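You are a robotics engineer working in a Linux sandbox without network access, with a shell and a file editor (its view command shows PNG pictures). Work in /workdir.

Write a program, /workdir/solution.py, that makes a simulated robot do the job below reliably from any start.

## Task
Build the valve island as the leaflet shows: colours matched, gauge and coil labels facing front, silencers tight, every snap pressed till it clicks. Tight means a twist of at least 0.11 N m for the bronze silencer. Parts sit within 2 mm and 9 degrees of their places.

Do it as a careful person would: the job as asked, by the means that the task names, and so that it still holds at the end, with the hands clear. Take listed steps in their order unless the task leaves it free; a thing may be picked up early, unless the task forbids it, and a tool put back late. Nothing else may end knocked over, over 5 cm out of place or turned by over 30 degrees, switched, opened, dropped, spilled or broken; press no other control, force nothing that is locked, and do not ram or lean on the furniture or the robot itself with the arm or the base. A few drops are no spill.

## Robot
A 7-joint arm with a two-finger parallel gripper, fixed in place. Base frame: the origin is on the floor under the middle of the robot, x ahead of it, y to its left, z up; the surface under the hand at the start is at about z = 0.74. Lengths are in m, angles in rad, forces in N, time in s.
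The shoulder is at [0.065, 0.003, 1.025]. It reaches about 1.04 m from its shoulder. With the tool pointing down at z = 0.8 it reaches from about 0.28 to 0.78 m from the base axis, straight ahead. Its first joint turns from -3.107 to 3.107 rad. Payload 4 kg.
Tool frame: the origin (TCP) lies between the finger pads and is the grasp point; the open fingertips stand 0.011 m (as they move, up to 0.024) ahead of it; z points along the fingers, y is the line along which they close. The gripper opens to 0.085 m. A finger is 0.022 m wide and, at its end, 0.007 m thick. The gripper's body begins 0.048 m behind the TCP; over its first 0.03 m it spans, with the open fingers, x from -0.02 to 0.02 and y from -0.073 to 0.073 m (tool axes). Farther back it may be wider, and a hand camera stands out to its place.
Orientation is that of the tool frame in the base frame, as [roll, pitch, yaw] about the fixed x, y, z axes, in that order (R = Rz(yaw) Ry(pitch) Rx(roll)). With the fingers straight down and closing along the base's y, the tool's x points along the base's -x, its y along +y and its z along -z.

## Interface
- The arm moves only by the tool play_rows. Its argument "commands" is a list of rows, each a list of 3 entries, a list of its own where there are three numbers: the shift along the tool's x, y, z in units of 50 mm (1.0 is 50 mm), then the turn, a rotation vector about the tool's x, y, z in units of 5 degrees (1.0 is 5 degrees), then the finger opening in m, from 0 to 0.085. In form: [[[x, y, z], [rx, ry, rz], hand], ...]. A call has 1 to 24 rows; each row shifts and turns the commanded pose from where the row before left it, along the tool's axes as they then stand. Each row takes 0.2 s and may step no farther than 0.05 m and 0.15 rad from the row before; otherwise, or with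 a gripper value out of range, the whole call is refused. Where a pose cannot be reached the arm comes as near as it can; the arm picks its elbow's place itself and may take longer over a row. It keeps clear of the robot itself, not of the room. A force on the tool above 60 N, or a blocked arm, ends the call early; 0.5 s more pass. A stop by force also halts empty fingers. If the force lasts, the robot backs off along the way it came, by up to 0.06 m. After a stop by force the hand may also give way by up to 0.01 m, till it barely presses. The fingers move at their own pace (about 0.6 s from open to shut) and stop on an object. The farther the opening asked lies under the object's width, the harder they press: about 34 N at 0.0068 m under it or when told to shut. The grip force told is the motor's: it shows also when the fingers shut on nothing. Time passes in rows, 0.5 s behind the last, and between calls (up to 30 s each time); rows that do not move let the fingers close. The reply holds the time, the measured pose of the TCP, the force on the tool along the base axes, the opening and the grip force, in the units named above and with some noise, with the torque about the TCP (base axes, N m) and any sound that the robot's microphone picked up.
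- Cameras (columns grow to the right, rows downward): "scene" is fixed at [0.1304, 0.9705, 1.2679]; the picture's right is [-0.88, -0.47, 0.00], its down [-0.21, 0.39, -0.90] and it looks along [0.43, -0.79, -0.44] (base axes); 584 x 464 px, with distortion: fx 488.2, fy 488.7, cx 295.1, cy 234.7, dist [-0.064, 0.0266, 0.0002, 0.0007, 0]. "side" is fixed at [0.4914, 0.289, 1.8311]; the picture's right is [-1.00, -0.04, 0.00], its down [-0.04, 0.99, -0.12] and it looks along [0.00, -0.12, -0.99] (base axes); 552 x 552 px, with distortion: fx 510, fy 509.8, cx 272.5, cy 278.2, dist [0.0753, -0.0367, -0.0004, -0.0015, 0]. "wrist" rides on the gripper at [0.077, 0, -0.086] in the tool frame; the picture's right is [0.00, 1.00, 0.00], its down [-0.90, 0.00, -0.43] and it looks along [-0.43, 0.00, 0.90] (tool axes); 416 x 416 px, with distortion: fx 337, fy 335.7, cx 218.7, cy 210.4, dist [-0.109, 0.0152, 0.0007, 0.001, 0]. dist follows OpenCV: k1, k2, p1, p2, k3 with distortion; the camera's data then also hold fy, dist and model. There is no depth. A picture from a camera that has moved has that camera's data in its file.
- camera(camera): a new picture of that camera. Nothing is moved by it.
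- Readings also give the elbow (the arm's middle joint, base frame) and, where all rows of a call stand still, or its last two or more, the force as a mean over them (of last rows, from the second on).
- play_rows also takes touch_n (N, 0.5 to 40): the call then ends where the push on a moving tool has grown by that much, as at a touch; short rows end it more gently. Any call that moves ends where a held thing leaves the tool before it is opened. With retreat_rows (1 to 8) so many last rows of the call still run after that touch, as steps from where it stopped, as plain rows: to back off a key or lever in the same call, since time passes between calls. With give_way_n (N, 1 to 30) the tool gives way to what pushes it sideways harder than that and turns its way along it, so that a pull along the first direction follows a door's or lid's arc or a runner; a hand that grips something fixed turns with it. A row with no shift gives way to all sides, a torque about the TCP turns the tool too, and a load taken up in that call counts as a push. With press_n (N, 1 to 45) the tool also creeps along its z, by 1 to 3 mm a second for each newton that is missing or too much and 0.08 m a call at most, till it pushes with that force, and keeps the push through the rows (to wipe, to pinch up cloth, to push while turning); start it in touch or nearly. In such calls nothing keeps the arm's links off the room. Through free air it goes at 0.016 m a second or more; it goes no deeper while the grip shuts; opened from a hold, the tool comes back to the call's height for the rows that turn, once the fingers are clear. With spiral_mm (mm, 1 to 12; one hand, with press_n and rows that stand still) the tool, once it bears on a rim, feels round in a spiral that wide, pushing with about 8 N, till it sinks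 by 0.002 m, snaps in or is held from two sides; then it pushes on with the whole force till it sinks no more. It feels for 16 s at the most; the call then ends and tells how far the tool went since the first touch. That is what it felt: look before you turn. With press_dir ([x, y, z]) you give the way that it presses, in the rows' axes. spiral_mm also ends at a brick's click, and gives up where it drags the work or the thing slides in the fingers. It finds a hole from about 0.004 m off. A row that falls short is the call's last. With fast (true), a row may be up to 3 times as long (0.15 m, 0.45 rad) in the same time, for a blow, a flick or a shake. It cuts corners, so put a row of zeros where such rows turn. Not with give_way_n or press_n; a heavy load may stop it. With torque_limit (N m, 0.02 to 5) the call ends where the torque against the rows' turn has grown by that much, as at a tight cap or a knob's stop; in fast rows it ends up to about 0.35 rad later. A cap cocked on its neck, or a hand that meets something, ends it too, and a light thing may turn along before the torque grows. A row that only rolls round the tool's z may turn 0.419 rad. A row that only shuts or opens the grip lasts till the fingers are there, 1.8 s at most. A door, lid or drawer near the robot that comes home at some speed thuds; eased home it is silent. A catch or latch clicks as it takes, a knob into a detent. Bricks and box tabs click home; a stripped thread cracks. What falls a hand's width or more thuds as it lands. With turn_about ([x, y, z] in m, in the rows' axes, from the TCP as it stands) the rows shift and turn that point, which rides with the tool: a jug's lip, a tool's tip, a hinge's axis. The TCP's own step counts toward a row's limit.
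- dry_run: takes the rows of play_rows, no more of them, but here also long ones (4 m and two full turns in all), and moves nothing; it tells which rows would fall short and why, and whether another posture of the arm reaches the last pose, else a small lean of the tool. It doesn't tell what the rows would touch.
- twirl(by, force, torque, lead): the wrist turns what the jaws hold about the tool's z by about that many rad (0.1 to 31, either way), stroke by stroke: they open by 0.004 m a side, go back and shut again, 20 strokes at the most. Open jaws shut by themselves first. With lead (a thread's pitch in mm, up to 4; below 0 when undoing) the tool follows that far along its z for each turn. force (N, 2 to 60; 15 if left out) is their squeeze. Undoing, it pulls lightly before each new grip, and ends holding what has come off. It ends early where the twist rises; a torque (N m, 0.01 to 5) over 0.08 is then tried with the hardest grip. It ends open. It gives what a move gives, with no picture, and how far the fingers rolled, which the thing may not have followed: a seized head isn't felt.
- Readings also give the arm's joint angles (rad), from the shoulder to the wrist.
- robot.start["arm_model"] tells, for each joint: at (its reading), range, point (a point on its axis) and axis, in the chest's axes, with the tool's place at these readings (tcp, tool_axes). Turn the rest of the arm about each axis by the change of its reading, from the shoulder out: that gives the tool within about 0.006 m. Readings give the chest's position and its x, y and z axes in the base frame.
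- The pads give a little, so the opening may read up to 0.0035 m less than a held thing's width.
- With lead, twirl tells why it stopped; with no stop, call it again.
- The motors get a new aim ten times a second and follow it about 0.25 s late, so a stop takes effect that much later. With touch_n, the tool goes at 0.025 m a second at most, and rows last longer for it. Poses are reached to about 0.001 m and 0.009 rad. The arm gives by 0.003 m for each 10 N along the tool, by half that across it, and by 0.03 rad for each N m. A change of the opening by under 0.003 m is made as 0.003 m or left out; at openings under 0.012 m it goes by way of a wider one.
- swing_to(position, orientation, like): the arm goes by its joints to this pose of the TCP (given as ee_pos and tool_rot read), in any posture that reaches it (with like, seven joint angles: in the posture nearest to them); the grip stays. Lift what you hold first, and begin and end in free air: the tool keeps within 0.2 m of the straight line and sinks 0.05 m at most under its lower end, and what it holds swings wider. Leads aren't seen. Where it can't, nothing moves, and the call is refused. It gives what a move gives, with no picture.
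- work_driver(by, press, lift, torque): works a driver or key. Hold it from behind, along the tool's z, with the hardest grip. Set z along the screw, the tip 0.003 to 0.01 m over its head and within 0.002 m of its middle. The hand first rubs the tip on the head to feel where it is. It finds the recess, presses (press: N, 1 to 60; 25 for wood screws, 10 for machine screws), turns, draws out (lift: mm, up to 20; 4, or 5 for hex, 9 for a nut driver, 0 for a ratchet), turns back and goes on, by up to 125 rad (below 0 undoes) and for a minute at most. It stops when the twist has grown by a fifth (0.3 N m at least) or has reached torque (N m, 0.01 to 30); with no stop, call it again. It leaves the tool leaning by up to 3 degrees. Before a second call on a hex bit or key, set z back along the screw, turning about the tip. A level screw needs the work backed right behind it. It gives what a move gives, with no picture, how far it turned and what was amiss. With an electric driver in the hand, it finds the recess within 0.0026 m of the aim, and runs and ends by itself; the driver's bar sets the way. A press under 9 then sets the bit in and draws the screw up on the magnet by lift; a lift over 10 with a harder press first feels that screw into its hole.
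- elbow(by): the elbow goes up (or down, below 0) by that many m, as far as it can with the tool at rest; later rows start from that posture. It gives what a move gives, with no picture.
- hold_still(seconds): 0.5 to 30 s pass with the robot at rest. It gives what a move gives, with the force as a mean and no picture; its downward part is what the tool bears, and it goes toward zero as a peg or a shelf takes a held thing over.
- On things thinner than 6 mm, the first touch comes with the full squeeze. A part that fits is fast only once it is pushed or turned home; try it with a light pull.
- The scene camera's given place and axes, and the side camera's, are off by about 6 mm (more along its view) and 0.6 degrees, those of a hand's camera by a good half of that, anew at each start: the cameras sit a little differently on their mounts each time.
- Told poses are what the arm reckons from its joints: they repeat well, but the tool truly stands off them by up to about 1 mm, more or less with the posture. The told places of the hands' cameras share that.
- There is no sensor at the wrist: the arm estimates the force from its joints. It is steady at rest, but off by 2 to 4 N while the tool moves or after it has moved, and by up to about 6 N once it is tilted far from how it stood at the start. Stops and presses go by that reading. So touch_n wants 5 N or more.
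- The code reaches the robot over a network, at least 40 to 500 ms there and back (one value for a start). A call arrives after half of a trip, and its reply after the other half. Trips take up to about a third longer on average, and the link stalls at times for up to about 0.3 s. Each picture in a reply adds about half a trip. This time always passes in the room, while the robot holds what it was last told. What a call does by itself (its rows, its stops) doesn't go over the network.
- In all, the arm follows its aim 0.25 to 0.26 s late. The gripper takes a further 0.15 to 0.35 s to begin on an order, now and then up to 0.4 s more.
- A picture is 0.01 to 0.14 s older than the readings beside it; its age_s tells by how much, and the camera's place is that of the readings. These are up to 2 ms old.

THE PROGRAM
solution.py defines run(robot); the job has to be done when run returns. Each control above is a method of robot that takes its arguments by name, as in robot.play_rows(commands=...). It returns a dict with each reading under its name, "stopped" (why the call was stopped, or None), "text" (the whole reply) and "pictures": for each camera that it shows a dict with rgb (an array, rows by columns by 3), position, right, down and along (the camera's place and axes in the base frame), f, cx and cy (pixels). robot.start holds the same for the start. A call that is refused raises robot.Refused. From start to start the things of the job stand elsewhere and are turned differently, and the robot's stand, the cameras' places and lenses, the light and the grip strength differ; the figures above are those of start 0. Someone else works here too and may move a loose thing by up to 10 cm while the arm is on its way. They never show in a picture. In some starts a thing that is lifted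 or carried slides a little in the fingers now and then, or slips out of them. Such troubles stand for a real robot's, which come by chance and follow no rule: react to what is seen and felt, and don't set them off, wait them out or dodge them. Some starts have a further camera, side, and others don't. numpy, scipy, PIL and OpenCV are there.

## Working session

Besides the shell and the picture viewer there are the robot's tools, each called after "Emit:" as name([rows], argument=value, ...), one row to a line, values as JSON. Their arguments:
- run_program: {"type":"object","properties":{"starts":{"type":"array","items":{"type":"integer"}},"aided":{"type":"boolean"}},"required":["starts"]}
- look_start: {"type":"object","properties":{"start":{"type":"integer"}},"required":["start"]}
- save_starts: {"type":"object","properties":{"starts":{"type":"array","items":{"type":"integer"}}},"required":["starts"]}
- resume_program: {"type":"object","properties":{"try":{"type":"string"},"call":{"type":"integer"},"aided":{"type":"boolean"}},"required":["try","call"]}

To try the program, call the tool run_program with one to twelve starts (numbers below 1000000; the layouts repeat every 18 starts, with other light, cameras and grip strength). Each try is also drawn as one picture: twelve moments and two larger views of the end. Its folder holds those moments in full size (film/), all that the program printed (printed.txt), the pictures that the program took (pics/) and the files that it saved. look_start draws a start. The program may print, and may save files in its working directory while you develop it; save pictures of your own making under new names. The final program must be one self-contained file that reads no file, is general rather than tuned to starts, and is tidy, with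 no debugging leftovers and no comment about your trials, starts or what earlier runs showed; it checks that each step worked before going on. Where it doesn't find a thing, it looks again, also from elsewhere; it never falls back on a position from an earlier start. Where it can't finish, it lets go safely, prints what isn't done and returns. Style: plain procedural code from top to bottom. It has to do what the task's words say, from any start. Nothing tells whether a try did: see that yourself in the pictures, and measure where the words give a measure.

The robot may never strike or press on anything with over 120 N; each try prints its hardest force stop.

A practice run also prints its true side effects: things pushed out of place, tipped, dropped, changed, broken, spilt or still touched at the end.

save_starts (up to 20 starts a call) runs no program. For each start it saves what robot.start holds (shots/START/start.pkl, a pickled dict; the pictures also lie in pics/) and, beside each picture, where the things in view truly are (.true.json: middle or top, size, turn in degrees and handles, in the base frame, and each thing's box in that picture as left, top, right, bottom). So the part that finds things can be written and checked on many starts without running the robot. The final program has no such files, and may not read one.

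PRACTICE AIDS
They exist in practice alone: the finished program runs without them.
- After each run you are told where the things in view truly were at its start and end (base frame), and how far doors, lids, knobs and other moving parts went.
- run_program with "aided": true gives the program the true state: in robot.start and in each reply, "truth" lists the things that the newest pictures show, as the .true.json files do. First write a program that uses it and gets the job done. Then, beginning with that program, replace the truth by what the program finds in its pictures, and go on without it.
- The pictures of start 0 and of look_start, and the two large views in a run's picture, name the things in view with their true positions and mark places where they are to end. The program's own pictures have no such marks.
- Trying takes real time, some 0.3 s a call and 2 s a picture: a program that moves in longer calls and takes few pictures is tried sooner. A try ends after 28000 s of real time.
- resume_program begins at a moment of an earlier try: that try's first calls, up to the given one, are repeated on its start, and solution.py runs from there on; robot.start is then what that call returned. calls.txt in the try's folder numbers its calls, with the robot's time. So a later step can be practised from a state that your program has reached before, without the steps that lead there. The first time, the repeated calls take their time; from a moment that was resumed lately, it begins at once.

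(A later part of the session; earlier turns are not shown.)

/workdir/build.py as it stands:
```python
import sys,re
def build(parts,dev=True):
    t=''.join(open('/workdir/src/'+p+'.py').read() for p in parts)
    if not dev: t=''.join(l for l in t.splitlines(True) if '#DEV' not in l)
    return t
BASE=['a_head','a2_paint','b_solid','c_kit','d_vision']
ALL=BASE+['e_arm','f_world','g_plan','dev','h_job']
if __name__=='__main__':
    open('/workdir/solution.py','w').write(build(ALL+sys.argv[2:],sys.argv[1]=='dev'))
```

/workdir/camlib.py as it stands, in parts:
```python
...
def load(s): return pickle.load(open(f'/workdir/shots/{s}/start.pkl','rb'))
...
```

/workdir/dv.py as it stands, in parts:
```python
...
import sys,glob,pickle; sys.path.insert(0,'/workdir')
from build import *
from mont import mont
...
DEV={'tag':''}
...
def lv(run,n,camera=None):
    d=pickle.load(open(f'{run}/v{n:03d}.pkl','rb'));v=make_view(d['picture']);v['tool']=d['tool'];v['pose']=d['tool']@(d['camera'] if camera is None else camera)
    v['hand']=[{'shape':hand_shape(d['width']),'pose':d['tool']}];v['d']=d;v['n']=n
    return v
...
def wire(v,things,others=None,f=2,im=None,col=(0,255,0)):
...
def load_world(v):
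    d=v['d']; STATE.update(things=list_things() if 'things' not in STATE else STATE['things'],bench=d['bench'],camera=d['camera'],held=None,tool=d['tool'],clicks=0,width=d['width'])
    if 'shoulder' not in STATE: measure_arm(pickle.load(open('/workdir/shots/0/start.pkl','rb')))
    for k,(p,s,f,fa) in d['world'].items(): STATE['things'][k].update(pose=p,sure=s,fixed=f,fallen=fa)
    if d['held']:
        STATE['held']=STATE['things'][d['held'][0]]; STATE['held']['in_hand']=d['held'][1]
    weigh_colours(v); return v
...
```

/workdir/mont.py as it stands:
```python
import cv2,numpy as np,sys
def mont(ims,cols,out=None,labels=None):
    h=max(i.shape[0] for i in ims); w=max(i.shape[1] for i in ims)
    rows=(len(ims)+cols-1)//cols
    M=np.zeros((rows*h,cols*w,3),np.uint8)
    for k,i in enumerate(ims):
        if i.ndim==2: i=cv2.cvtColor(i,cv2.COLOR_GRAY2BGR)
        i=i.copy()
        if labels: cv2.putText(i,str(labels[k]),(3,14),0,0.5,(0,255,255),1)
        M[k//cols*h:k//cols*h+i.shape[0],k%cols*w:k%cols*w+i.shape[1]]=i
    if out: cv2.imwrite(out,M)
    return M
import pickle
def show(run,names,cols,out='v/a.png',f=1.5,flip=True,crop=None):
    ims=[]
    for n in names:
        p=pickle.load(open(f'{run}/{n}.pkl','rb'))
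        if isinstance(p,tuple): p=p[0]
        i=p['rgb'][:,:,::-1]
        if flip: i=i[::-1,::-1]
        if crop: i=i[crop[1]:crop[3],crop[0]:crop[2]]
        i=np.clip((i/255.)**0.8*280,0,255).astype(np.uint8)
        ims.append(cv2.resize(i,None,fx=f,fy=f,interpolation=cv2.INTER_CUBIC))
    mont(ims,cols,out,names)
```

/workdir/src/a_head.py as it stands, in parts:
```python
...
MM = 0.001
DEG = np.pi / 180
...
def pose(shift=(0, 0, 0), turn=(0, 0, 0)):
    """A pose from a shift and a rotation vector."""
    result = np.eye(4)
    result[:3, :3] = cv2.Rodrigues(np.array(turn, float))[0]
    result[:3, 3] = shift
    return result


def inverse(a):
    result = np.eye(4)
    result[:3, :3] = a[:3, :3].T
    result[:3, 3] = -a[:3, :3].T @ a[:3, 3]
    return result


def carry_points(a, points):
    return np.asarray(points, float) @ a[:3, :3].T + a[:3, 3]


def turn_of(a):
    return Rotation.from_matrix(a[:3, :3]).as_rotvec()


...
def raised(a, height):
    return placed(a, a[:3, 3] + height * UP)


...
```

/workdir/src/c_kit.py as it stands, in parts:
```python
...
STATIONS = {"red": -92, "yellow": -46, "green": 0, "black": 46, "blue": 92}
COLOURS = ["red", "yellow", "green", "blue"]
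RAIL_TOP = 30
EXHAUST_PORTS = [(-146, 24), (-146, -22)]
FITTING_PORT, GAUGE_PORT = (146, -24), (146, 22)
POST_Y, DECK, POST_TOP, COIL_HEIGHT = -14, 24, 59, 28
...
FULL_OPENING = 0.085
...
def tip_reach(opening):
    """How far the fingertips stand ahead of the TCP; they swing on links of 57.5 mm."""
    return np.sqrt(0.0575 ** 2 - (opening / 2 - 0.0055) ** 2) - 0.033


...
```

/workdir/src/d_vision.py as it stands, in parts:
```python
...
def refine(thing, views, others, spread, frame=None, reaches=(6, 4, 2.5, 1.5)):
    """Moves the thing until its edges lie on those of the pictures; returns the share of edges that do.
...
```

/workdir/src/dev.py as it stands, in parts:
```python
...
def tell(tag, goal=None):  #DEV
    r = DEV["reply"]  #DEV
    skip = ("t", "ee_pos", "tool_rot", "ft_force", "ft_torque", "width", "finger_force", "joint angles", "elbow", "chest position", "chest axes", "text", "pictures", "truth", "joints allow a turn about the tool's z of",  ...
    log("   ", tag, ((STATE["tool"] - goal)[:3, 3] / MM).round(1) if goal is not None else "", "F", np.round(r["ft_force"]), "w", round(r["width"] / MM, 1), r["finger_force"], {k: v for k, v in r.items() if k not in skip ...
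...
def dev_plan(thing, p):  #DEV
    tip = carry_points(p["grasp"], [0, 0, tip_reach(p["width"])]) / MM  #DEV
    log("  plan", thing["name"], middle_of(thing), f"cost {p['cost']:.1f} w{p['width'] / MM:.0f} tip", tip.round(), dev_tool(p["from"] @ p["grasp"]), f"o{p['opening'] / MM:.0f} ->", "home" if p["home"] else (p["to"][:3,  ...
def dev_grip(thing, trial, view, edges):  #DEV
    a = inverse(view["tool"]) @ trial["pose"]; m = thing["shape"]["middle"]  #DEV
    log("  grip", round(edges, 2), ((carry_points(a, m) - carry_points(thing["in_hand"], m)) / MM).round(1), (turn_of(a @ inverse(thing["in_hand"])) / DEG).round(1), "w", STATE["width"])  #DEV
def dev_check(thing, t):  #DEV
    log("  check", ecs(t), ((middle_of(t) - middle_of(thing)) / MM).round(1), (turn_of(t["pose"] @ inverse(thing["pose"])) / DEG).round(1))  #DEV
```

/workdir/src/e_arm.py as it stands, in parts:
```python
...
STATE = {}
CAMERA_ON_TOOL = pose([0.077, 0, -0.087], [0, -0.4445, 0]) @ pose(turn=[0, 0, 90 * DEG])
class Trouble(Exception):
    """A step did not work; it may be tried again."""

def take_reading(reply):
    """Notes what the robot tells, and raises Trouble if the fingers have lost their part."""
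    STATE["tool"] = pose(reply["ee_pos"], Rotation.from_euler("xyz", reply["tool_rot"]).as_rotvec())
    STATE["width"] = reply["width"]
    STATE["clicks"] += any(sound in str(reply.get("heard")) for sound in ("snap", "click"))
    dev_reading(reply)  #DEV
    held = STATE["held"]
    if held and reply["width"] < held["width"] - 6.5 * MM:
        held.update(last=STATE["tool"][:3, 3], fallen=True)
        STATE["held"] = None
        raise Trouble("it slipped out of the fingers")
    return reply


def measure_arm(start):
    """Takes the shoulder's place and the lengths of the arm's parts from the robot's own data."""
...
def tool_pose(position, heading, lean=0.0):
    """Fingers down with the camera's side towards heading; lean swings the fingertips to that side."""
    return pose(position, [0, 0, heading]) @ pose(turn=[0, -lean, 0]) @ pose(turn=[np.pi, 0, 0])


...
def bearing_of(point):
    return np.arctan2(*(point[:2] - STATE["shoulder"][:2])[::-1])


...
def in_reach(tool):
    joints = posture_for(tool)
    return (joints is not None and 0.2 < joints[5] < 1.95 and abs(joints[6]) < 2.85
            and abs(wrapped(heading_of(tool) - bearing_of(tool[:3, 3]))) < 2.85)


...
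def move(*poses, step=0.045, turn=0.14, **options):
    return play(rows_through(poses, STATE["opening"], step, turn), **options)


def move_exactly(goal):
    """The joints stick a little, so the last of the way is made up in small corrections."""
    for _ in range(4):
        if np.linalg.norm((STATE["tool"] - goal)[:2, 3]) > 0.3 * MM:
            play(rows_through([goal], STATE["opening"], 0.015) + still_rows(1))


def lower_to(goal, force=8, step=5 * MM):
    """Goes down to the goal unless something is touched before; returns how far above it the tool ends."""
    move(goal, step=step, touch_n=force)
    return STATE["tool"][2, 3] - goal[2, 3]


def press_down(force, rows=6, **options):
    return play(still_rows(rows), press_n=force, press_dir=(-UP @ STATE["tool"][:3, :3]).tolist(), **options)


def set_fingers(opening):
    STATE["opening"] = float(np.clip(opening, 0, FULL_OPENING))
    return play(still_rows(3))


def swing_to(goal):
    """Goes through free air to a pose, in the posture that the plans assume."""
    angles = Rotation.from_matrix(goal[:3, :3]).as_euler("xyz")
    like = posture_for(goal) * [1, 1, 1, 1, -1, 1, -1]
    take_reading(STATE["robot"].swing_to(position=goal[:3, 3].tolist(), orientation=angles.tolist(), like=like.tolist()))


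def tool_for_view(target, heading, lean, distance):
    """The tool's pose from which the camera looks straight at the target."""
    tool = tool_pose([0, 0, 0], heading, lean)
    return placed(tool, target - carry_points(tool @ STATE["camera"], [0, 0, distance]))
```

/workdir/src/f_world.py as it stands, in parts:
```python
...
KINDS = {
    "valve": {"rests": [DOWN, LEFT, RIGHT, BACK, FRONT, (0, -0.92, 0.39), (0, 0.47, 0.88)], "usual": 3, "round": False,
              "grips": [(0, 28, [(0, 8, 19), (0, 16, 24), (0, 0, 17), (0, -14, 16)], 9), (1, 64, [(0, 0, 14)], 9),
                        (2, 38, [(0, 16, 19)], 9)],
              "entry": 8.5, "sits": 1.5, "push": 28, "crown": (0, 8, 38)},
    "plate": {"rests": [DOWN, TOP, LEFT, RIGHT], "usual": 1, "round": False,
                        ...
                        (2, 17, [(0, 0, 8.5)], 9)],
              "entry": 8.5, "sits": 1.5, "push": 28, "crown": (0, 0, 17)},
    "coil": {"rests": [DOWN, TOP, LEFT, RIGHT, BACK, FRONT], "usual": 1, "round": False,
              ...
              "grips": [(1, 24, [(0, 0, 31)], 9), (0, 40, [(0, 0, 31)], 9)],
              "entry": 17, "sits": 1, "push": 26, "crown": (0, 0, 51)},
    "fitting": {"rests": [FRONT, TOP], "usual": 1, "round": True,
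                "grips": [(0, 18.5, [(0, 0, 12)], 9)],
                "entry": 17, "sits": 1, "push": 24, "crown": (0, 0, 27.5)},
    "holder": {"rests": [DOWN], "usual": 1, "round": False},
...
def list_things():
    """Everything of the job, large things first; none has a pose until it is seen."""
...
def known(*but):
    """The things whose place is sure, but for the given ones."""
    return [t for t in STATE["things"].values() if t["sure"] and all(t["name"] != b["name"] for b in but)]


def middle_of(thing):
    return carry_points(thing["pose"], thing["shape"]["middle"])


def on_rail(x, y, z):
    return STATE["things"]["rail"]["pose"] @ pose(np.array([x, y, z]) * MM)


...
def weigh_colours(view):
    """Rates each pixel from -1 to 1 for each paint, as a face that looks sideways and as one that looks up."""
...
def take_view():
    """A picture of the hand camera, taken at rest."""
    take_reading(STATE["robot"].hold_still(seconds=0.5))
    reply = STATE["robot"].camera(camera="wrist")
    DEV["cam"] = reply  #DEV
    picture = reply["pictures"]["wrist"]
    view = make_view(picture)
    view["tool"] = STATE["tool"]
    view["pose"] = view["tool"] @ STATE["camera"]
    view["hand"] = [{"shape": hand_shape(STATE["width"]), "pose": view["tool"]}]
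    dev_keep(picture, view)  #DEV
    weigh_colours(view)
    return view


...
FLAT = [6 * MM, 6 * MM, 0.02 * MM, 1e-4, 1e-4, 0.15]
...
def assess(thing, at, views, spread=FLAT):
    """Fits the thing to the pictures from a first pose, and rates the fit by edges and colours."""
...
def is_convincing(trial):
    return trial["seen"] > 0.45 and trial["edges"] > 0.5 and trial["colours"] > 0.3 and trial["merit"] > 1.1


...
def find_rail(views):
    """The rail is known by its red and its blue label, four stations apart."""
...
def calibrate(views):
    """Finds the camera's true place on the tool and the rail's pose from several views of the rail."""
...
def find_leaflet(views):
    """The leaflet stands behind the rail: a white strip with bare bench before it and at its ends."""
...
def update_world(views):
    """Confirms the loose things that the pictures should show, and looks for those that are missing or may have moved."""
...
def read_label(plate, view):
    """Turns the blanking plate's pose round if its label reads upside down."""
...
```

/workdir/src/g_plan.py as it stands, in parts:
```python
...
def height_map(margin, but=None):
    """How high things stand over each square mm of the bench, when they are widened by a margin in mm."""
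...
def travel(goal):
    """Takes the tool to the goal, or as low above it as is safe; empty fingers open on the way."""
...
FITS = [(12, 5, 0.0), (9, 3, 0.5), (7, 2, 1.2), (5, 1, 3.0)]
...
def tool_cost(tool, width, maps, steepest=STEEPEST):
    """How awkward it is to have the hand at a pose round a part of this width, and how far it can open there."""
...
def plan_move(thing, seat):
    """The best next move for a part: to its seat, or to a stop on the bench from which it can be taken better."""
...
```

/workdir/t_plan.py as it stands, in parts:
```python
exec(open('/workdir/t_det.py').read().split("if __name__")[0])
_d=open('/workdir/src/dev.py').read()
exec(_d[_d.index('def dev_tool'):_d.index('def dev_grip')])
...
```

```bash
cd /workdir && python - <<'E'
p='src/f_world.py'; s=open(p).read()
s=s.replace('"entry": 8.5, "sits": 1.5, "push": 28, "crown": (0, 8, 38)}','"entry": 8.5, "sits": 1.5, "push": 31, "crown": (0, 8, 38)}')
s=s.replace('"entry": 8.5, "sits": 1.5, "push": 28, "crown": (0, 0, 17)}','"entry": 8.5, "sits": 1.5, "push": 31, "crown": (0, 0, 17)}')
s=s.replace('"entry": 17, "sits": 1, "push": 24, "crown": (0, 0, 27.5)}','"entry": 17, "sits": 5.5, "push": 28, "crown": (0, 0, 28)}')
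s=s.replace('"entry": 17, "sits": 1, "push": 26, "crown": (0, 0, 51)}','"entry": 17, "sits": 1.5, "push": 28, "crown": (0, 0, 51)}')
s=s.replace('''    reply = STATE["robot"].camera(camera="wrist")
''','''    reply = STATE["robot"].camera(camera="wrist")
    listen(reply)
''')
open(p,'w').write(s)
p='src/e_arm.py'; s=open(p).read()
s=s.replace('''def take_reading(reply):''','''def listen(reply):
    STATE["clicks"] += any(sound in str(reply.get("heard")) for sound in ("snap", "click"))


def take_reading(reply):''')
s=s.replace('''    STATE["clicks"] += any(sound in str(reply.get("heard")) for sound in ("snap", "click"))
    dev_reading''','''    listen(reply)
    dev_reading''')
open(p,'w').write(s)
E
cat > src/h_job.py <<'E'
# ---------------------------------------------------------------- looking

def look_at(target, turn=0.0, distance=0.28):
    """A picture of a place, with the hand turned aside by an angle if the arm allows it."""
    tools = [tool_for_view(target, bearing_of(target) + t, lean * DEG, distance) for t in (turn, turn / 2, 0) for lean in (10, 25, 40)]
    travel(next((t for t in tools if in_reach(t)), tools[-1]))
    return take_view()


def survey_poses(shift=0.0):
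    """Poses from which the camera sees the whole bench, beginning on the hand's side."""
    lanes = [0.41, 0.07, -0.27] if STATE["tool"][1, 3] > 0.07 else [-0.27, 0.07, 0.41]
    near = [tool_for_view(np.array([0.38, y + shift, STATE["bench"]]), 0, 0, 0.44) for y in lanes]
    far = [tool_for_view(np.array([0.68, y + shift, STATE["bench"]]), 0, 33 * DEG, 0.38) for y in lanes[::-1]]
    return [tool for tool in near + far if in_reach(tool)]


def survey():
    """Finds the rail, measures the camera's place by it, and finds everything else."""
    rail, views = STATE["things"]["rail"], []
    swing_to(survey_poses()[0])
    for shift in (0, 0.12, -0.12):
        for tool in survey_poses(shift):
            travel(tool)
            views.append(take_view())
        find_rail(views)
        if rail["sure"]:
            break
    else:
        raise Trouble("the rail was not found")
    find_leaflet(views)
    front, close = turn_of(rail["pose"])[2] + 90 * DEG, []
    for x, heading, lean in [(-100, 70, 0), (-100, -10, 25), (0, 0, 0), (100, 10, 25), (100, -70, 0)]:
        tools = [tool_for_view(on_rail(k * x, 0, RAIL_TOP)[:3, 3], front + heading * DEG, lean * DEG, 0.2) for k in (1, 0.5, 0, -0.5)]
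        travel(next((t for t in tools if in_reach(t)), tools[-1]))
        close.append(take_view())
    calibrate(close)
    for view in views + close:
        view["pose"] = view["tool"] @ STATE["camera"]
        weigh_colours(view)
    refine(STATE["things"]["leaflet"], views, [rail], FLAT)
    update_world(views + close)


def search_for(thing):
    """Looks for a part: first round the place where it was last, then over the whole bench."""
    if thing["last"] is not None:
        place, views = np.array([*thing["last"][:2], STATE["bench"]]), []
        for turn, distance in [(0, 0.28), (70 * DEG, 0.3), (-70 * DEG, 0.3)]:
            views.append(look_at(place, turn, distance))
            update_world(list(views))
            if thing["sure"]:
                return
    for shift in (0, 0.15):
        for tool in survey_poses(shift):
            travel(tool)
            update_world([take_view()])
            if thing["sure"]:
                return
        thing["fallen"] = True
    raise Trouble("it was not found")


def lose(thing, fallen=False):
    thing.update(last=middle_of(thing), pose=None, sure=False, fallen=thing["fallen"] or fallen)


def stands_on_seat(thing, at, height):
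    """Draws the hand back and looks whether the part stands at a pose, or at most some mm over it."""
    travel(STATE["tool"])
    views = [take_view()]
    for turn in (50 * DEG, -50 * DEG, None):
        trial = assess(thing, raised(at, height * MM / 2), views, [1 * MM, 1 * MM, 3 * MM, 0.03, 0.03, 0.1])
        off = inverse(at) @ trial["pose"]
        angle = np.arccos(min(1, off[2, 2])) if KINDS[thing["kind"]]["round"] else np.linalg.norm(turn_of(off))
        dev_check(dict(thing, pose=at), trial)  #DEV
        if is_convincing(trial) and np.linalg.norm(off[:2, 3]) < 2 * MM and off[2, 3] < (height + 2) * MM and angle < 7 * DEG:
            return True
        if turn:
            views = views[1:] + [look_at(middle_of(trial), turn, 0.18)]
    return False


# ---------------------------------------------------------------- handling

def approach(thing, seat):
    """Brings the hand over a part and looks once more; returns a plan that fits the newest picture."""
    plan = None
    for _ in range(5):
        if thing["pose"] is None:
            search_for(thing)
        plan = plan or plan_move(thing, seat)
        dev_plan(thing, plan)  #DEV
        travel(plan["from"] @ plan["grasp"])
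        views = [take_view()]
        update_world(views)
        if thing["seen_in"] is not views:
            thing["misses"].append(STATE["tool"])
            lose(thing)
            plan = None
            continue
        if thing["kind"] == "plate":
            read_label(thing, views[0])
        plan = plan_move(thing, seat)
        tool = plan["from"] @ plan["grasp"]
        if np.linalg.norm((tool - STATE["tool"])[:2, 3]) < 0.015 and np.linalg.norm(turn_of(inverse(tool) @ STATE["tool"])) < 0.2:
            dev_plan(thing, plan)  #DEV
            return plan
    raise Trouble("it could not be made out well enough to take it")


def line_up(tool):
    """Moves the tool, at its present height, to straight above a pose."""
    move(raised(tool, STATE["tool"][2, 3] - tool[2, 3]), step=0.01)


def take_hold(thing, plan):
    tool = plan["from"] @ plan["grasp"]
    STATE["opening"] = min(plan["opening"], FULL_OPENING)
    line_up(tool)
    if lower_to(tool) > 3 * MM:
        thing["misses"].append(tool)
        raise Trouble("the fingers met something on the way down")
    tell("down", tool)  #DEV
    set_fingers(plan["width"] - 10 * MM)
    tell("shut", tool)  #DEV
    if not -5 * MM < STATE["width"] - plan["width"] < 2.5 * MM:
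        thing["misses"].append(tool)
        set_fingers(plan["opening"])
        raise Trouble("the fingers did not shut on it")
    left_over = (inverse(STATE["tool"]) @ tool)[:3, 3] * [1, 0, 1]
    thing.update(in_hand=pose(left_over) @ inverse(plan["grasp"]), width=plan["width"], pose=None, sure=False,
                 taken=(plan["from"], plan["opening"]))
    STATE["held"] = thing


def resists_pull():
    """Whether the held part stays where it is under a light pull."""
    before = STATE["tool"]
    move(raised(before, 10 * MM), step=2 * MM, touch_n=8)
    tell("pull", before)  #DEV
    return (STATE["tool"] - before)[2, 3] < 3 * MM


def let_go(at, opening):
    """Takes the push off the held part, which is now at a pose, and opens the fingers."""
    press_down(2, 3)
    tell("eased")  #DEV
    STATE["held"].update(pose=at, sure=True)
    STATE["held"] = None
    set_fingers(opening)


def check_grip(view):
    """Measures in a picture whether the held part has slid in the fingers."""
    thing, trials = STATE["held"], []
    expected = view["tool"] @ thing["in_hand"]
    for drop, turn in [(0, 0), (5, 0), (3, 10), (3, -10), (10, 0)]:
        trial = dict(thing, pose=raised(view["tool"] @ pose(turn=[0, turn * DEG, 0]) @ thing["in_hand"], -drop * MM))
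        edges = refine(trial, [view], known(), [2 * MM, 0.3 * MM, 3 * MM, 0.005, 0.1, 0.005], view["tool"], (10, 6, 4, 2.5, 1.5))
        trials.append((edges + 0.1 * (drop == 0), trial))
    edges, trial = max(trials, key=lambda t: t[0])
    dev_grip(thing, trial, view, edges, [t[0] for t in trials])  #DEV
    moved = np.linalg.norm(carry_points(trial["pose"] - expected, thing["shape"]["corners"]), axis=1).max()
    if edges > 0.4 and moved > 1.8 * MM:
        log("  slid")  #DEV
        thing["in_hand"] = inverse(view["tool"]) @ trial["pose"]


def set_down(at, opening):
    """Sets the held part down at a pose on the bench or in a holder."""
    thing = STATE["held"]
    travel(at @ inverse(thing["in_hand"]))
    view = take_view()
    check_grip(view)
    tool = at @ inverse(thing["in_hand"])
    line_up(tool)
    lower_to(raised(tool, 8 * MM))
    lower_to(raised(tool, -3 * MM), 6, 2 * MM)
    press_down(5, 4)
    tell("set down", tool)  #DEV
    let_go(at, opening)


def aim_at(seat, at, view):
    """The seat's pose as the camera sees it from here, which takes out the small errors of the arm."""
    support = dict(seat["on"])
    held = dict(STATE["held"], pose=view["tool"] @ STATE["held"]["in_hand"])
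    edges = refine(support, [view], known(support) + [held], [1 * MM] * 2 + [1e-5] * 4, reaches=(4, 2.5, 1.5))
    shift = (support["pose"] - seat["on"]["pose"])[:3, 3]
    log("  aim", round(edges, 2), shift / MM)  #DEV
    return pose(shift) @ at if edges > 0.5 else at


def put_in(seat, plan):
    """Feeds the held part into its seat and pushes it; returns whether it clicked."""
    thing, clicks = STATE["held"], STATE["clicks"]
    kind = KINDS[thing["kind"]]
    for _ in range(3):
        travel(plan["to"] @ inverse(thing["in_hand"]))
        view = take_view()
        check_grip(view)
        tool = aim_at(seat, plan["to"], view) @ inverse(thing["in_hand"])
        line_up(tool)
        before = raised(tool, (kind["entry"] + 4) * MM)
        if lower_to(before) < 2 * MM:
            move_exactly(before)
            tell("before", tool)  #DEV
            lower_to(raised(tool, -3 * MM), 6, 3 * MM)
        tell("touch", tool)  #DEV
        press_down(7, 5)
        tell("bears", tool)  #DEV
        push = kind["push"] if tool[2, 2] < -np.cos(33 * DEG) else 8
        entered = (STATE["tool"] - tool)[2, 3] < (kind["entry"] + kind["sits"]) / 2 * MM
        if not entered and STATE["clicks"] == clicks:
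            entered = "sank" in str(press_down(push, spiral_mm=5)["stopped"]) and (STATE["tool"] - tool)[2, 3] < kind["entry"] * MM
            tell("spiral", tool)  #DEV
        if entered or STATE["clicks"] > clicks:
            for force in (0.65 * push, push):
                if STATE["clicks"] == clicks and push > 8:
                    press_down(force)
                    tell(f"press {force}", tool)  #DEV
            let_go(plan["to"], plan["release"])
            return STATE["clicks"] > clicks
        press_down(2, 3)
    raise Trouble("it did not go into its seat")


def best_from_above(thing, point, width, leans=(0, 15)):
    """The least awkward pose of the hand with its fingertips at a point."""
    maps = [height_map(margin, thing) for _, margin, _ in FITS]
    tools = [tool_pose(point, heading * DEG, lean * DEG) @ pose([0, 0, -tip_reach(width)])
             for heading in range(-135, 136, 15) for lean in leans]
    return min(tools, key=lambda tool: tool_cost(tool, width, maps)[0] + (not in_reach(tool)))


def press_from_above(thing):
    """Presses on a part with shut fingertips; returns whether it clicked."""
    kind, clicks = KINDS[thing["kind"]], STATE["clicks"]
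    tool = best_from_above(thing, carry_points(thing["pose"], np.array(kind["crown"]) * MM), 0)
    travel(tool)
    set_fingers(0)
    line_up(tool)
    if lower_to(raised(tool, -2 * MM), 6, 3 * MM) < (kind["sits"] + 9) * MM:
        for force in (20, 32, 44):
            if STATE["clicks"] == clicks:
                press_down(force)
                tell(f"fingertips {force}", tool)  #DEV
    press_down(2, 3)
    return STATE["clicks"] > clicks


def screw_tight(thing):
    """Screws a silencer that stands on its thread down until the twist has risen; returns whether it has."""
    tool = best_from_above(thing, carry_points(thing["pose"], [0, 0, 29 * MM]), 0.02, [0])
    travel(tool)
    STATE["opening"] = 0.03
    line_up(tool)
    if lower_to(tool) > 3 * MM:
        return False
    move_exactly(tool)
    for _ in range(3):
        reply = take_reading(STATE["robot"].twirl(by=20, torque=TIGHT, lead=THREAD_PITCH))
        tell("twirl", tool)  #DEV
        if "torque asked" in str(reply["stopped"]):
            return True
    return False


# ---------------------------------------------------------------- the job

TIGHT, THREAD_PITCH = 0.17, 1.3


def leaflet_steps():
    """The seats of all parts, step by step."""
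    things = STATE["things"]

    def seat(name, kind, paint, x, y, z, on="rail"):
        return {"name": name, "kind": kind, "paint": paint, "place": (x, y, z), "on": things[on], "part": None}

    deck = RAIL_TOP + DECK
    return [[seat("blanking plate", "plate", "black", STATIONS["black"], 0, RAIL_TOP)]
            + [seat(f"{c} valve", "valve", c, STATIONS[c], 0, RAIL_TOP) for c in COLOURS],
            [seat(f"coil on the {c} valve", "coil", "black", STATIONS[c], POST_Y, deck, f"{c} valve") for c in COLOURS],
            [seat(f"{c} cap", "cap", c, STATIONS[c], POST_Y, deck + COIL_HEIGHT, f"{c} valve") for c in COLOURS],
            [seat(f"{side} silencer", "silencer", "bronze", *port, RAIL_TOP) for side, port in zip(("back", "front"), EXHAUST_PORTS)],
            [seat("push-in fitting", "fitting", "white", *FITTING_PORT, RAIL_TOP),
             seat("gauge", "gauge", "black", *GAUGE_PORT, RAIL_TOP)]]


def choose_part(seat):
    """The loose part for a seat: one that is at the seat already, else the nearest that has made least trouble."""
    def rating(thing):
        if thing["pose"] is None:
            return 10 + len(thing["misses"])
        away = np.linalg.norm((thing["pose"] - on_rail(*seat["place"]))[:3, 3])
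        return -1 if away < 0.04 else away + len(thing["misses"])

    return min((t for t in STATE["things"].values()
                if (t["kind"], t["paint"]) == (seat["kind"], seat["paint"]) and not t["fixed"]), key=rating)


def bring_to_seat(thing, seat):
    """Takes a part to its seat, by way of stops on the bench where it has to be turned over; returns whether it is fast."""
    at = on_rail(*seat["place"])
    for _ in range(6):
        plan = approach(thing, at)
        take_hold(thing, plan)
        if np.linalg.norm((plan["from"] - at)[:3, 3]) < 8 * MM and resists_pull():
            let_go(plan["to"] if plan["home"] else at, plan["opening"])
            return True
        if plan["home"]:
            return put_in(seat, plan)
        set_down(plan["to"], plan["release"])
    raise Trouble("it could not be turned upright")


def fill_seat(seat):
    thing = choose_part(seat)
    fast = bring_to_seat(thing, seat)
    at, sits = thing["pose"], KINDS[thing["kind"]]["sits"]
    if thing["kind"] == "silencer" or not fast:
        if not stands_on_seat(thing, at, sits):
            lose(thing, fallen=True)
            raise Trouble("it does not stand on its seat")
        if thing["kind"] != "coil" and not (screw_tight if thing["kind"] == "silencer" else press_from_above)(thing):
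            thing["pose"] = raised(at, sits * MM)
            raise Trouble("it did not go fast")
    if thing["kind"] != "coil" and not stands_on_seat(thing, at, 0):
        raise Trouble("it does not sit right down")
    thing["fixed"], seat["part"] = True, thing


def make_safe():
    """Puts a held part back where it was taken, lifts the hand clear and brings the arm into its usual posture."""
    for _ in range(2):
        try:
            if STATE["held"]:
                set_down(*STATE["held"]["taken"])
            travel(STATE["tool"])
            return
        except (Trouble, STATE["robot"].Refused) as trouble:
            log("make_safe", trouble)  #DEV
            move(raised(STATE["tool"], 0.03), step=0.01)


def run(robot):
    STATE.update(robot=robot, opening=FULL_OPENING, camera=CAMERA_ON_TOOL, things=list_things(), held=None, clicks=0, bench=0.74)
    take_reading(robot.start)
    measure_arm(robot.start)
    steps = leaflet_steps()
    try:
        survey()
    except (Trouble, robot.Refused) as trouble:
        print(f"Nothing is done: {trouble}.")
        return
    build(steps)


def build(steps):
    for step in steps:
        for _ in range(4):
            for seat in [s for s in step if not s["part"] and s["on"]["fixed"]]:
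                try:
                    log("==", seat["name"])  #DEV
                    fill_seat(seat)
                except (Trouble, STATE["robot"].Refused) as trouble:
                    log("TROUBLE", seat["name"], trouble)  #DEV
                    seat["trouble"] = trouble
                    make_safe()
    make_safe()
    undone = [f"{s['name']} ({s.get('trouble', 'its valve is missing')})" for step in steps for s in step if not s["part"]]
    print("Not done: " + "; ".join(undone) if undone else "The valve island is built.")
    log("END", undone)  #DEV
E
python - <<'E'
p='/workdir/src/dev.py'; s=open(p).read()
s=s.replace('def dev_grip(thing, trial, view, edges):','def dev_grip(thing, trial, view, edges, alls):').replace('"w", STATE["width"])  #DEV\ndef dev_check','"w", STATE["width"], np.round(alls, 2))  #DEV\ndef dev_check')
open(p,'w').write(s)
E
sed -i 's/from build import \*/from build import BASE, ALL/' dv.py
cat > t_grip.py <<'E'
exec(open('dv.py').read()); exec(open('src/dev.py').read())
def log(*a): print(*a)
import time
run='/workdir/runs/'+sys.argv[1]
for f in sorted(glob.glob(run+'/v*.pkl')):
    n=int(f[-7:-4]); d=pickle.load(open(f,'rb'))
    if d['held']:
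        v=load_world(lv(run,n)); t=time.time(); print(n,d['held'][0],end=' '); check_grip(v)
print(time.time()-t)
E
python t_grip.py 010_start2
```

```text
13 blanking plate   grip 1.03 [-0.4  0.3  3.3] [0.  0.4 0. ] w 0.028 [1.03 0.93 0.93 0.93 0.93]
  slid
16 red valve   grip 0.89 [-1.9  0.4  1.9] [ 0.1  4.2 -0.1] w 0.028 [0.89 0.79 0.77 0.77 0.77]
  slid
18 red valve   grip 0.84 [-0.5  0.2  0.7] [-0.2  0.4  0.1] w 0.028 [0.84 0.72 0.74 0.74 0.38]
21 yellow valve   grip 0.71 [-0.7  0.5  0.2] [ 0.2  0.5 -0.1] w 0.064 [0.71 0.61 0.62 0.61 0.19]
25 green valve   grip 0.73 [-0.3  0.5  1.2] [0.  0.4 0.2] w 0.064 [0.73 0.63 0.63 0.63 0.24]
27 green valve   grip 0.78 [ 0.6  0.  -1.6] [-0.  -1.9  0.4] w 0.064 [0.78 0.25 0.6  0.66 0.27]
  slid
30 blue valve   grip 0.95 [-0.4  0.2  0.2] [0.1 0.4 0.1] w 0.028 [0.95 0.84 0.84 0.85 0.84]
33 coil 2   grip 0.71 [-1.1  0.2  1. ] [-0.  -0.2  0.1] w 0.024 [0.71 0.63 0.17 0.61 0.18]
36 coil 4   grip 0.77 [-0.3  0.2  0.8] [-0.1 -0.5  0.1] w 0.024 [0.77 0.62 0.67 0.67 0.19]
39 coil 3   grip 0.72 [-0.8  0.2  3.5] [-0.   1.7  0.1] w 0.024 [0.72 0.62 0.62 0.62 0.3 ]
  slid
42 coil 1   grip 0.83 [-1.4  0.2  0.6] [-0.  -0.2  0.1] w 0.024 [0.83 0.28 0.17 0.73 0.27]
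45 red cap   grip 0.92 [-0.7  0.2  0.9] [ 0.  -1.5  0. ] w 0.0168 [0.92 0.78 0.74 0.83 0.21]
49 green cap   grip 0.92 [-0.4  0.3  0.3] [ 0.  -0.4  0. ] w 0.0168 [0.92 0.78 0.77 0.79 0.08]
52 blue cap   grip 0.68 [-0.4  0.2  1. ] [ 0. -0. -0.] w 0.0168 [0.68 0.58 0.58 0.61 0.19]
56 yellow cap   grip 0.5 [-0.4  0.2  0.3] [ 0.  -1.6  0. ] w 0.0168 [0.5  0.36 0.   0.4  0.25]
59 silencer 2   grip 0.62 [0.5 0.3 0.6] [0.2 2.3 0. ] w 0.02 [0.62 0.48 0.38 0.46 0.38]
63 silencer 1   grip 0.63 [-0.4  0.3  0.2] [ 0.1 -0.4  0. ] w 0.02 [0.63 0.55 0.42 0.51 0.5 ]
67 fitting   grip 0.66 [-1.9  0.1  2.4] [ 0.  -2.6  0.1] w 0.0188 [0.66 0.56 0.41 0.58 0.24]
  slid
69 fitting   grip 0.78 [2.4 0.3 2.7] [ 0.1 10.2  0.1] w 0.0184 [0.77 0.69 0.78 0.71 0.71]
  slid
72 gauge   grip 0.77 [-1.8  0.3 -0.3] [ 0.1 -6.2  0.1] w 0.024 [0.75 0.65 0.68 0.71 0.77]
  slid
0.12622928619384766
```

```bash
cd /workdir && cat > t_grip2.py <<'E'
exec(open('dv.py').read())
run='/workdir/runs/'+sys.argv[1]; ims=[];ns=[]
for f in sorted(glob.glob(run+'/v*.pkl')):
    n=int(f[-7:-4]); d=pickle.load(open(f,'rb'))
    if d['held']:
        v=load_world(lv(run,n)); th=STATE['held']; print(n,d['held'][0].ljust(14),end=' ')
        for k in (0.03,0.1,0.3,1):
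            t=dict(th,pose=v['tool']@th['in_hand'])
            e=refine(t,[v],known(),[2*MM*k,.3*MM,3*MM*k,.005,.1*k,.005],v['tool'],(10,6,4,2.5,1.5))
            a=inverse(v['tool'])@t['pose']; m=th['shape']['middle']
            print(f'| {e:.2f}',*[f'{x:5.1f}' for x in (*((carry_points(a,m)-carry_points(th['in_hand'],m))/MM)[[0,2]],(turn_of(a@inverse(th['in_hand']))/DEG)[1])],end=' ')
        print()
        if n in (27,33,56,67,69,72): ims.append(wire(v,[dict(th,pose=v['tool']@th['in_hand'])],v['hand'],f=3)[400:1200,250:1050]); ns.append(n)
mont(ims,3,'/workdir/v/a.png',ns)
E
python t_grip2.py 010_start2
```

```text
13 blanking plate | 0.17  -0.0   0.0   0.0 | 0.80   0.5   1.9   0.8 | 0.93  -0.3   3.1   0.6 | 0.93  -0.4   3.3   0.4 
16 red valve      | 0.30  -0.1  -0.2   0.2 | 0.48  -0.5  -0.6   1.2 | 0.77  -1.8   1.8   4.2 | 0.79  -1.9   1.9   4.2 
18 red valve      | 0.74  -0.0  -0.0   0.0 | 0.76  -0.2   0.2   0.4 | 0.74  -0.4   0.6   0.4 | 0.74  -0.5   0.7   0.4 
21 yellow valve   | 0.56  -0.2  -0.2  -0.1 | 0.59  -0.5  -0.0   0.2 | 0.61  -0.7   0.2   0.4 | 0.61  -0.7   0.2   0.5 
25 green valve    | 0.50   0.1   0.3   0.0 | 0.61  -0.0   0.8   0.7 | 0.65  -0.3   1.1   0.5 | 0.63  -0.3   1.2   0.4 
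27 green valve    | 0.64  -0.1  -0.2   0.0 | 0.65  -0.3  -0.1   0.1 | 0.68   0.5  -1.5  -1.7 | 0.68   0.6  -1.6  -1.9 
30 blue valve     | 0.85  -0.1  -0.1   0.1 | 0.85  -0.3   0.0   0.4 | 0.85  -0.4   0.2   0.4 | 0.85  -0.4   0.2   0.4 
33 coil 2         | 0.48  -0.0  -0.0   0.0 | 0.61  -0.2   0.0  -0.4 | 0.61  -0.8   0.6  -0.6 | 0.61  -1.1   1.0  -0.2 
36 coil 4         | 0.59   0.0   0.1  -0.1 | 0.69   0.0   0.3  -0.5 | 0.69  -0.2   0.6  -0.7 | 0.67  -0.3   0.8  -0.5 
39 coil 3         | 0.14  -0.0  -0.0  -0.0 | 0.42   0.6   0.9  -0.1 | 0.63  -0.1   2.5   0.4 | 0.62  -0.8   3.5   1.7 
42 coil 1         | 0.16  -0.0  -0.1   0.0 | 0.58  -0.4  -0.4   0.0 | 0.73  -1.2   0.3  -0.5 | 0.73  -1.4   0.6  -0.2 
45 red cap        | 0.71   0.0   0.0  -0.0 | 0.71  -0.0   0.0  -0.2 | 0.71  -0.2   0.3  -0.8 | 0.82  -0.7   0.9  -1.5 
49 green cap      | 0.81  -0.0  -0.0   0.0 | 0.81  -0.0  -0.0  -0.0 | 0.81  -0.1   0.0  -0.1 | 0.82  -0.4   0.3  -0.4 
52 blue cap       | 0.45   0.0   0.0  -0.0 | 0.58   0.1   0.1  -0.1 | 0.58   0.0   0.3  -0.1 | 0.58  -0.4   1.0  -0.0 
56 yellow cap     | 0.28  -0.0  -0.0  -0.0 | 0.32  -0.1  -0.1  -0.1 | 0.40  -0.2  -0.1  -0.9 | 0.40  -0.4   0.3  -1.6 
59 silencer 2     | 0.50  -0.0   0.0  -0.0 | 0.47  -0.1   0.0  -0.1 | 0.48  -0.1   0.3   0.4 | 0.52   0.5   0.6   2.3 
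63 silencer 1     | 0.56  -0.0  -0.0  -0.0 | 0.52  -0.1  -0.1  -0.3 | 0.53  -0.2  -0.0  -0.5 | 0.53  -0.4   0.2  -0.4 
67 fitting        | 0.47  -0.1  -0.1   0.1 | 0.51  -0.2  -0.2   0.4 | 0.43  -0.8   0.7  -2.2 | 0.56  -1.9   2.4  -2.6 
69 fitting        | 0.73  -0.1  -0.1   0.2 | 0.71  -0.2  -0.4   0.1 | 0.69  -0.1  -0.5   0.0 | 0.67   0.1  -0.7   0.0 
72 gauge          | 0.66  -0.0  -0.1   0.1 | 0.75  -0.0  -0.3   0.2 | 0.67   0.2  -0.6   0.1 | 0.65   0.1  -0.8  -1.0 
```

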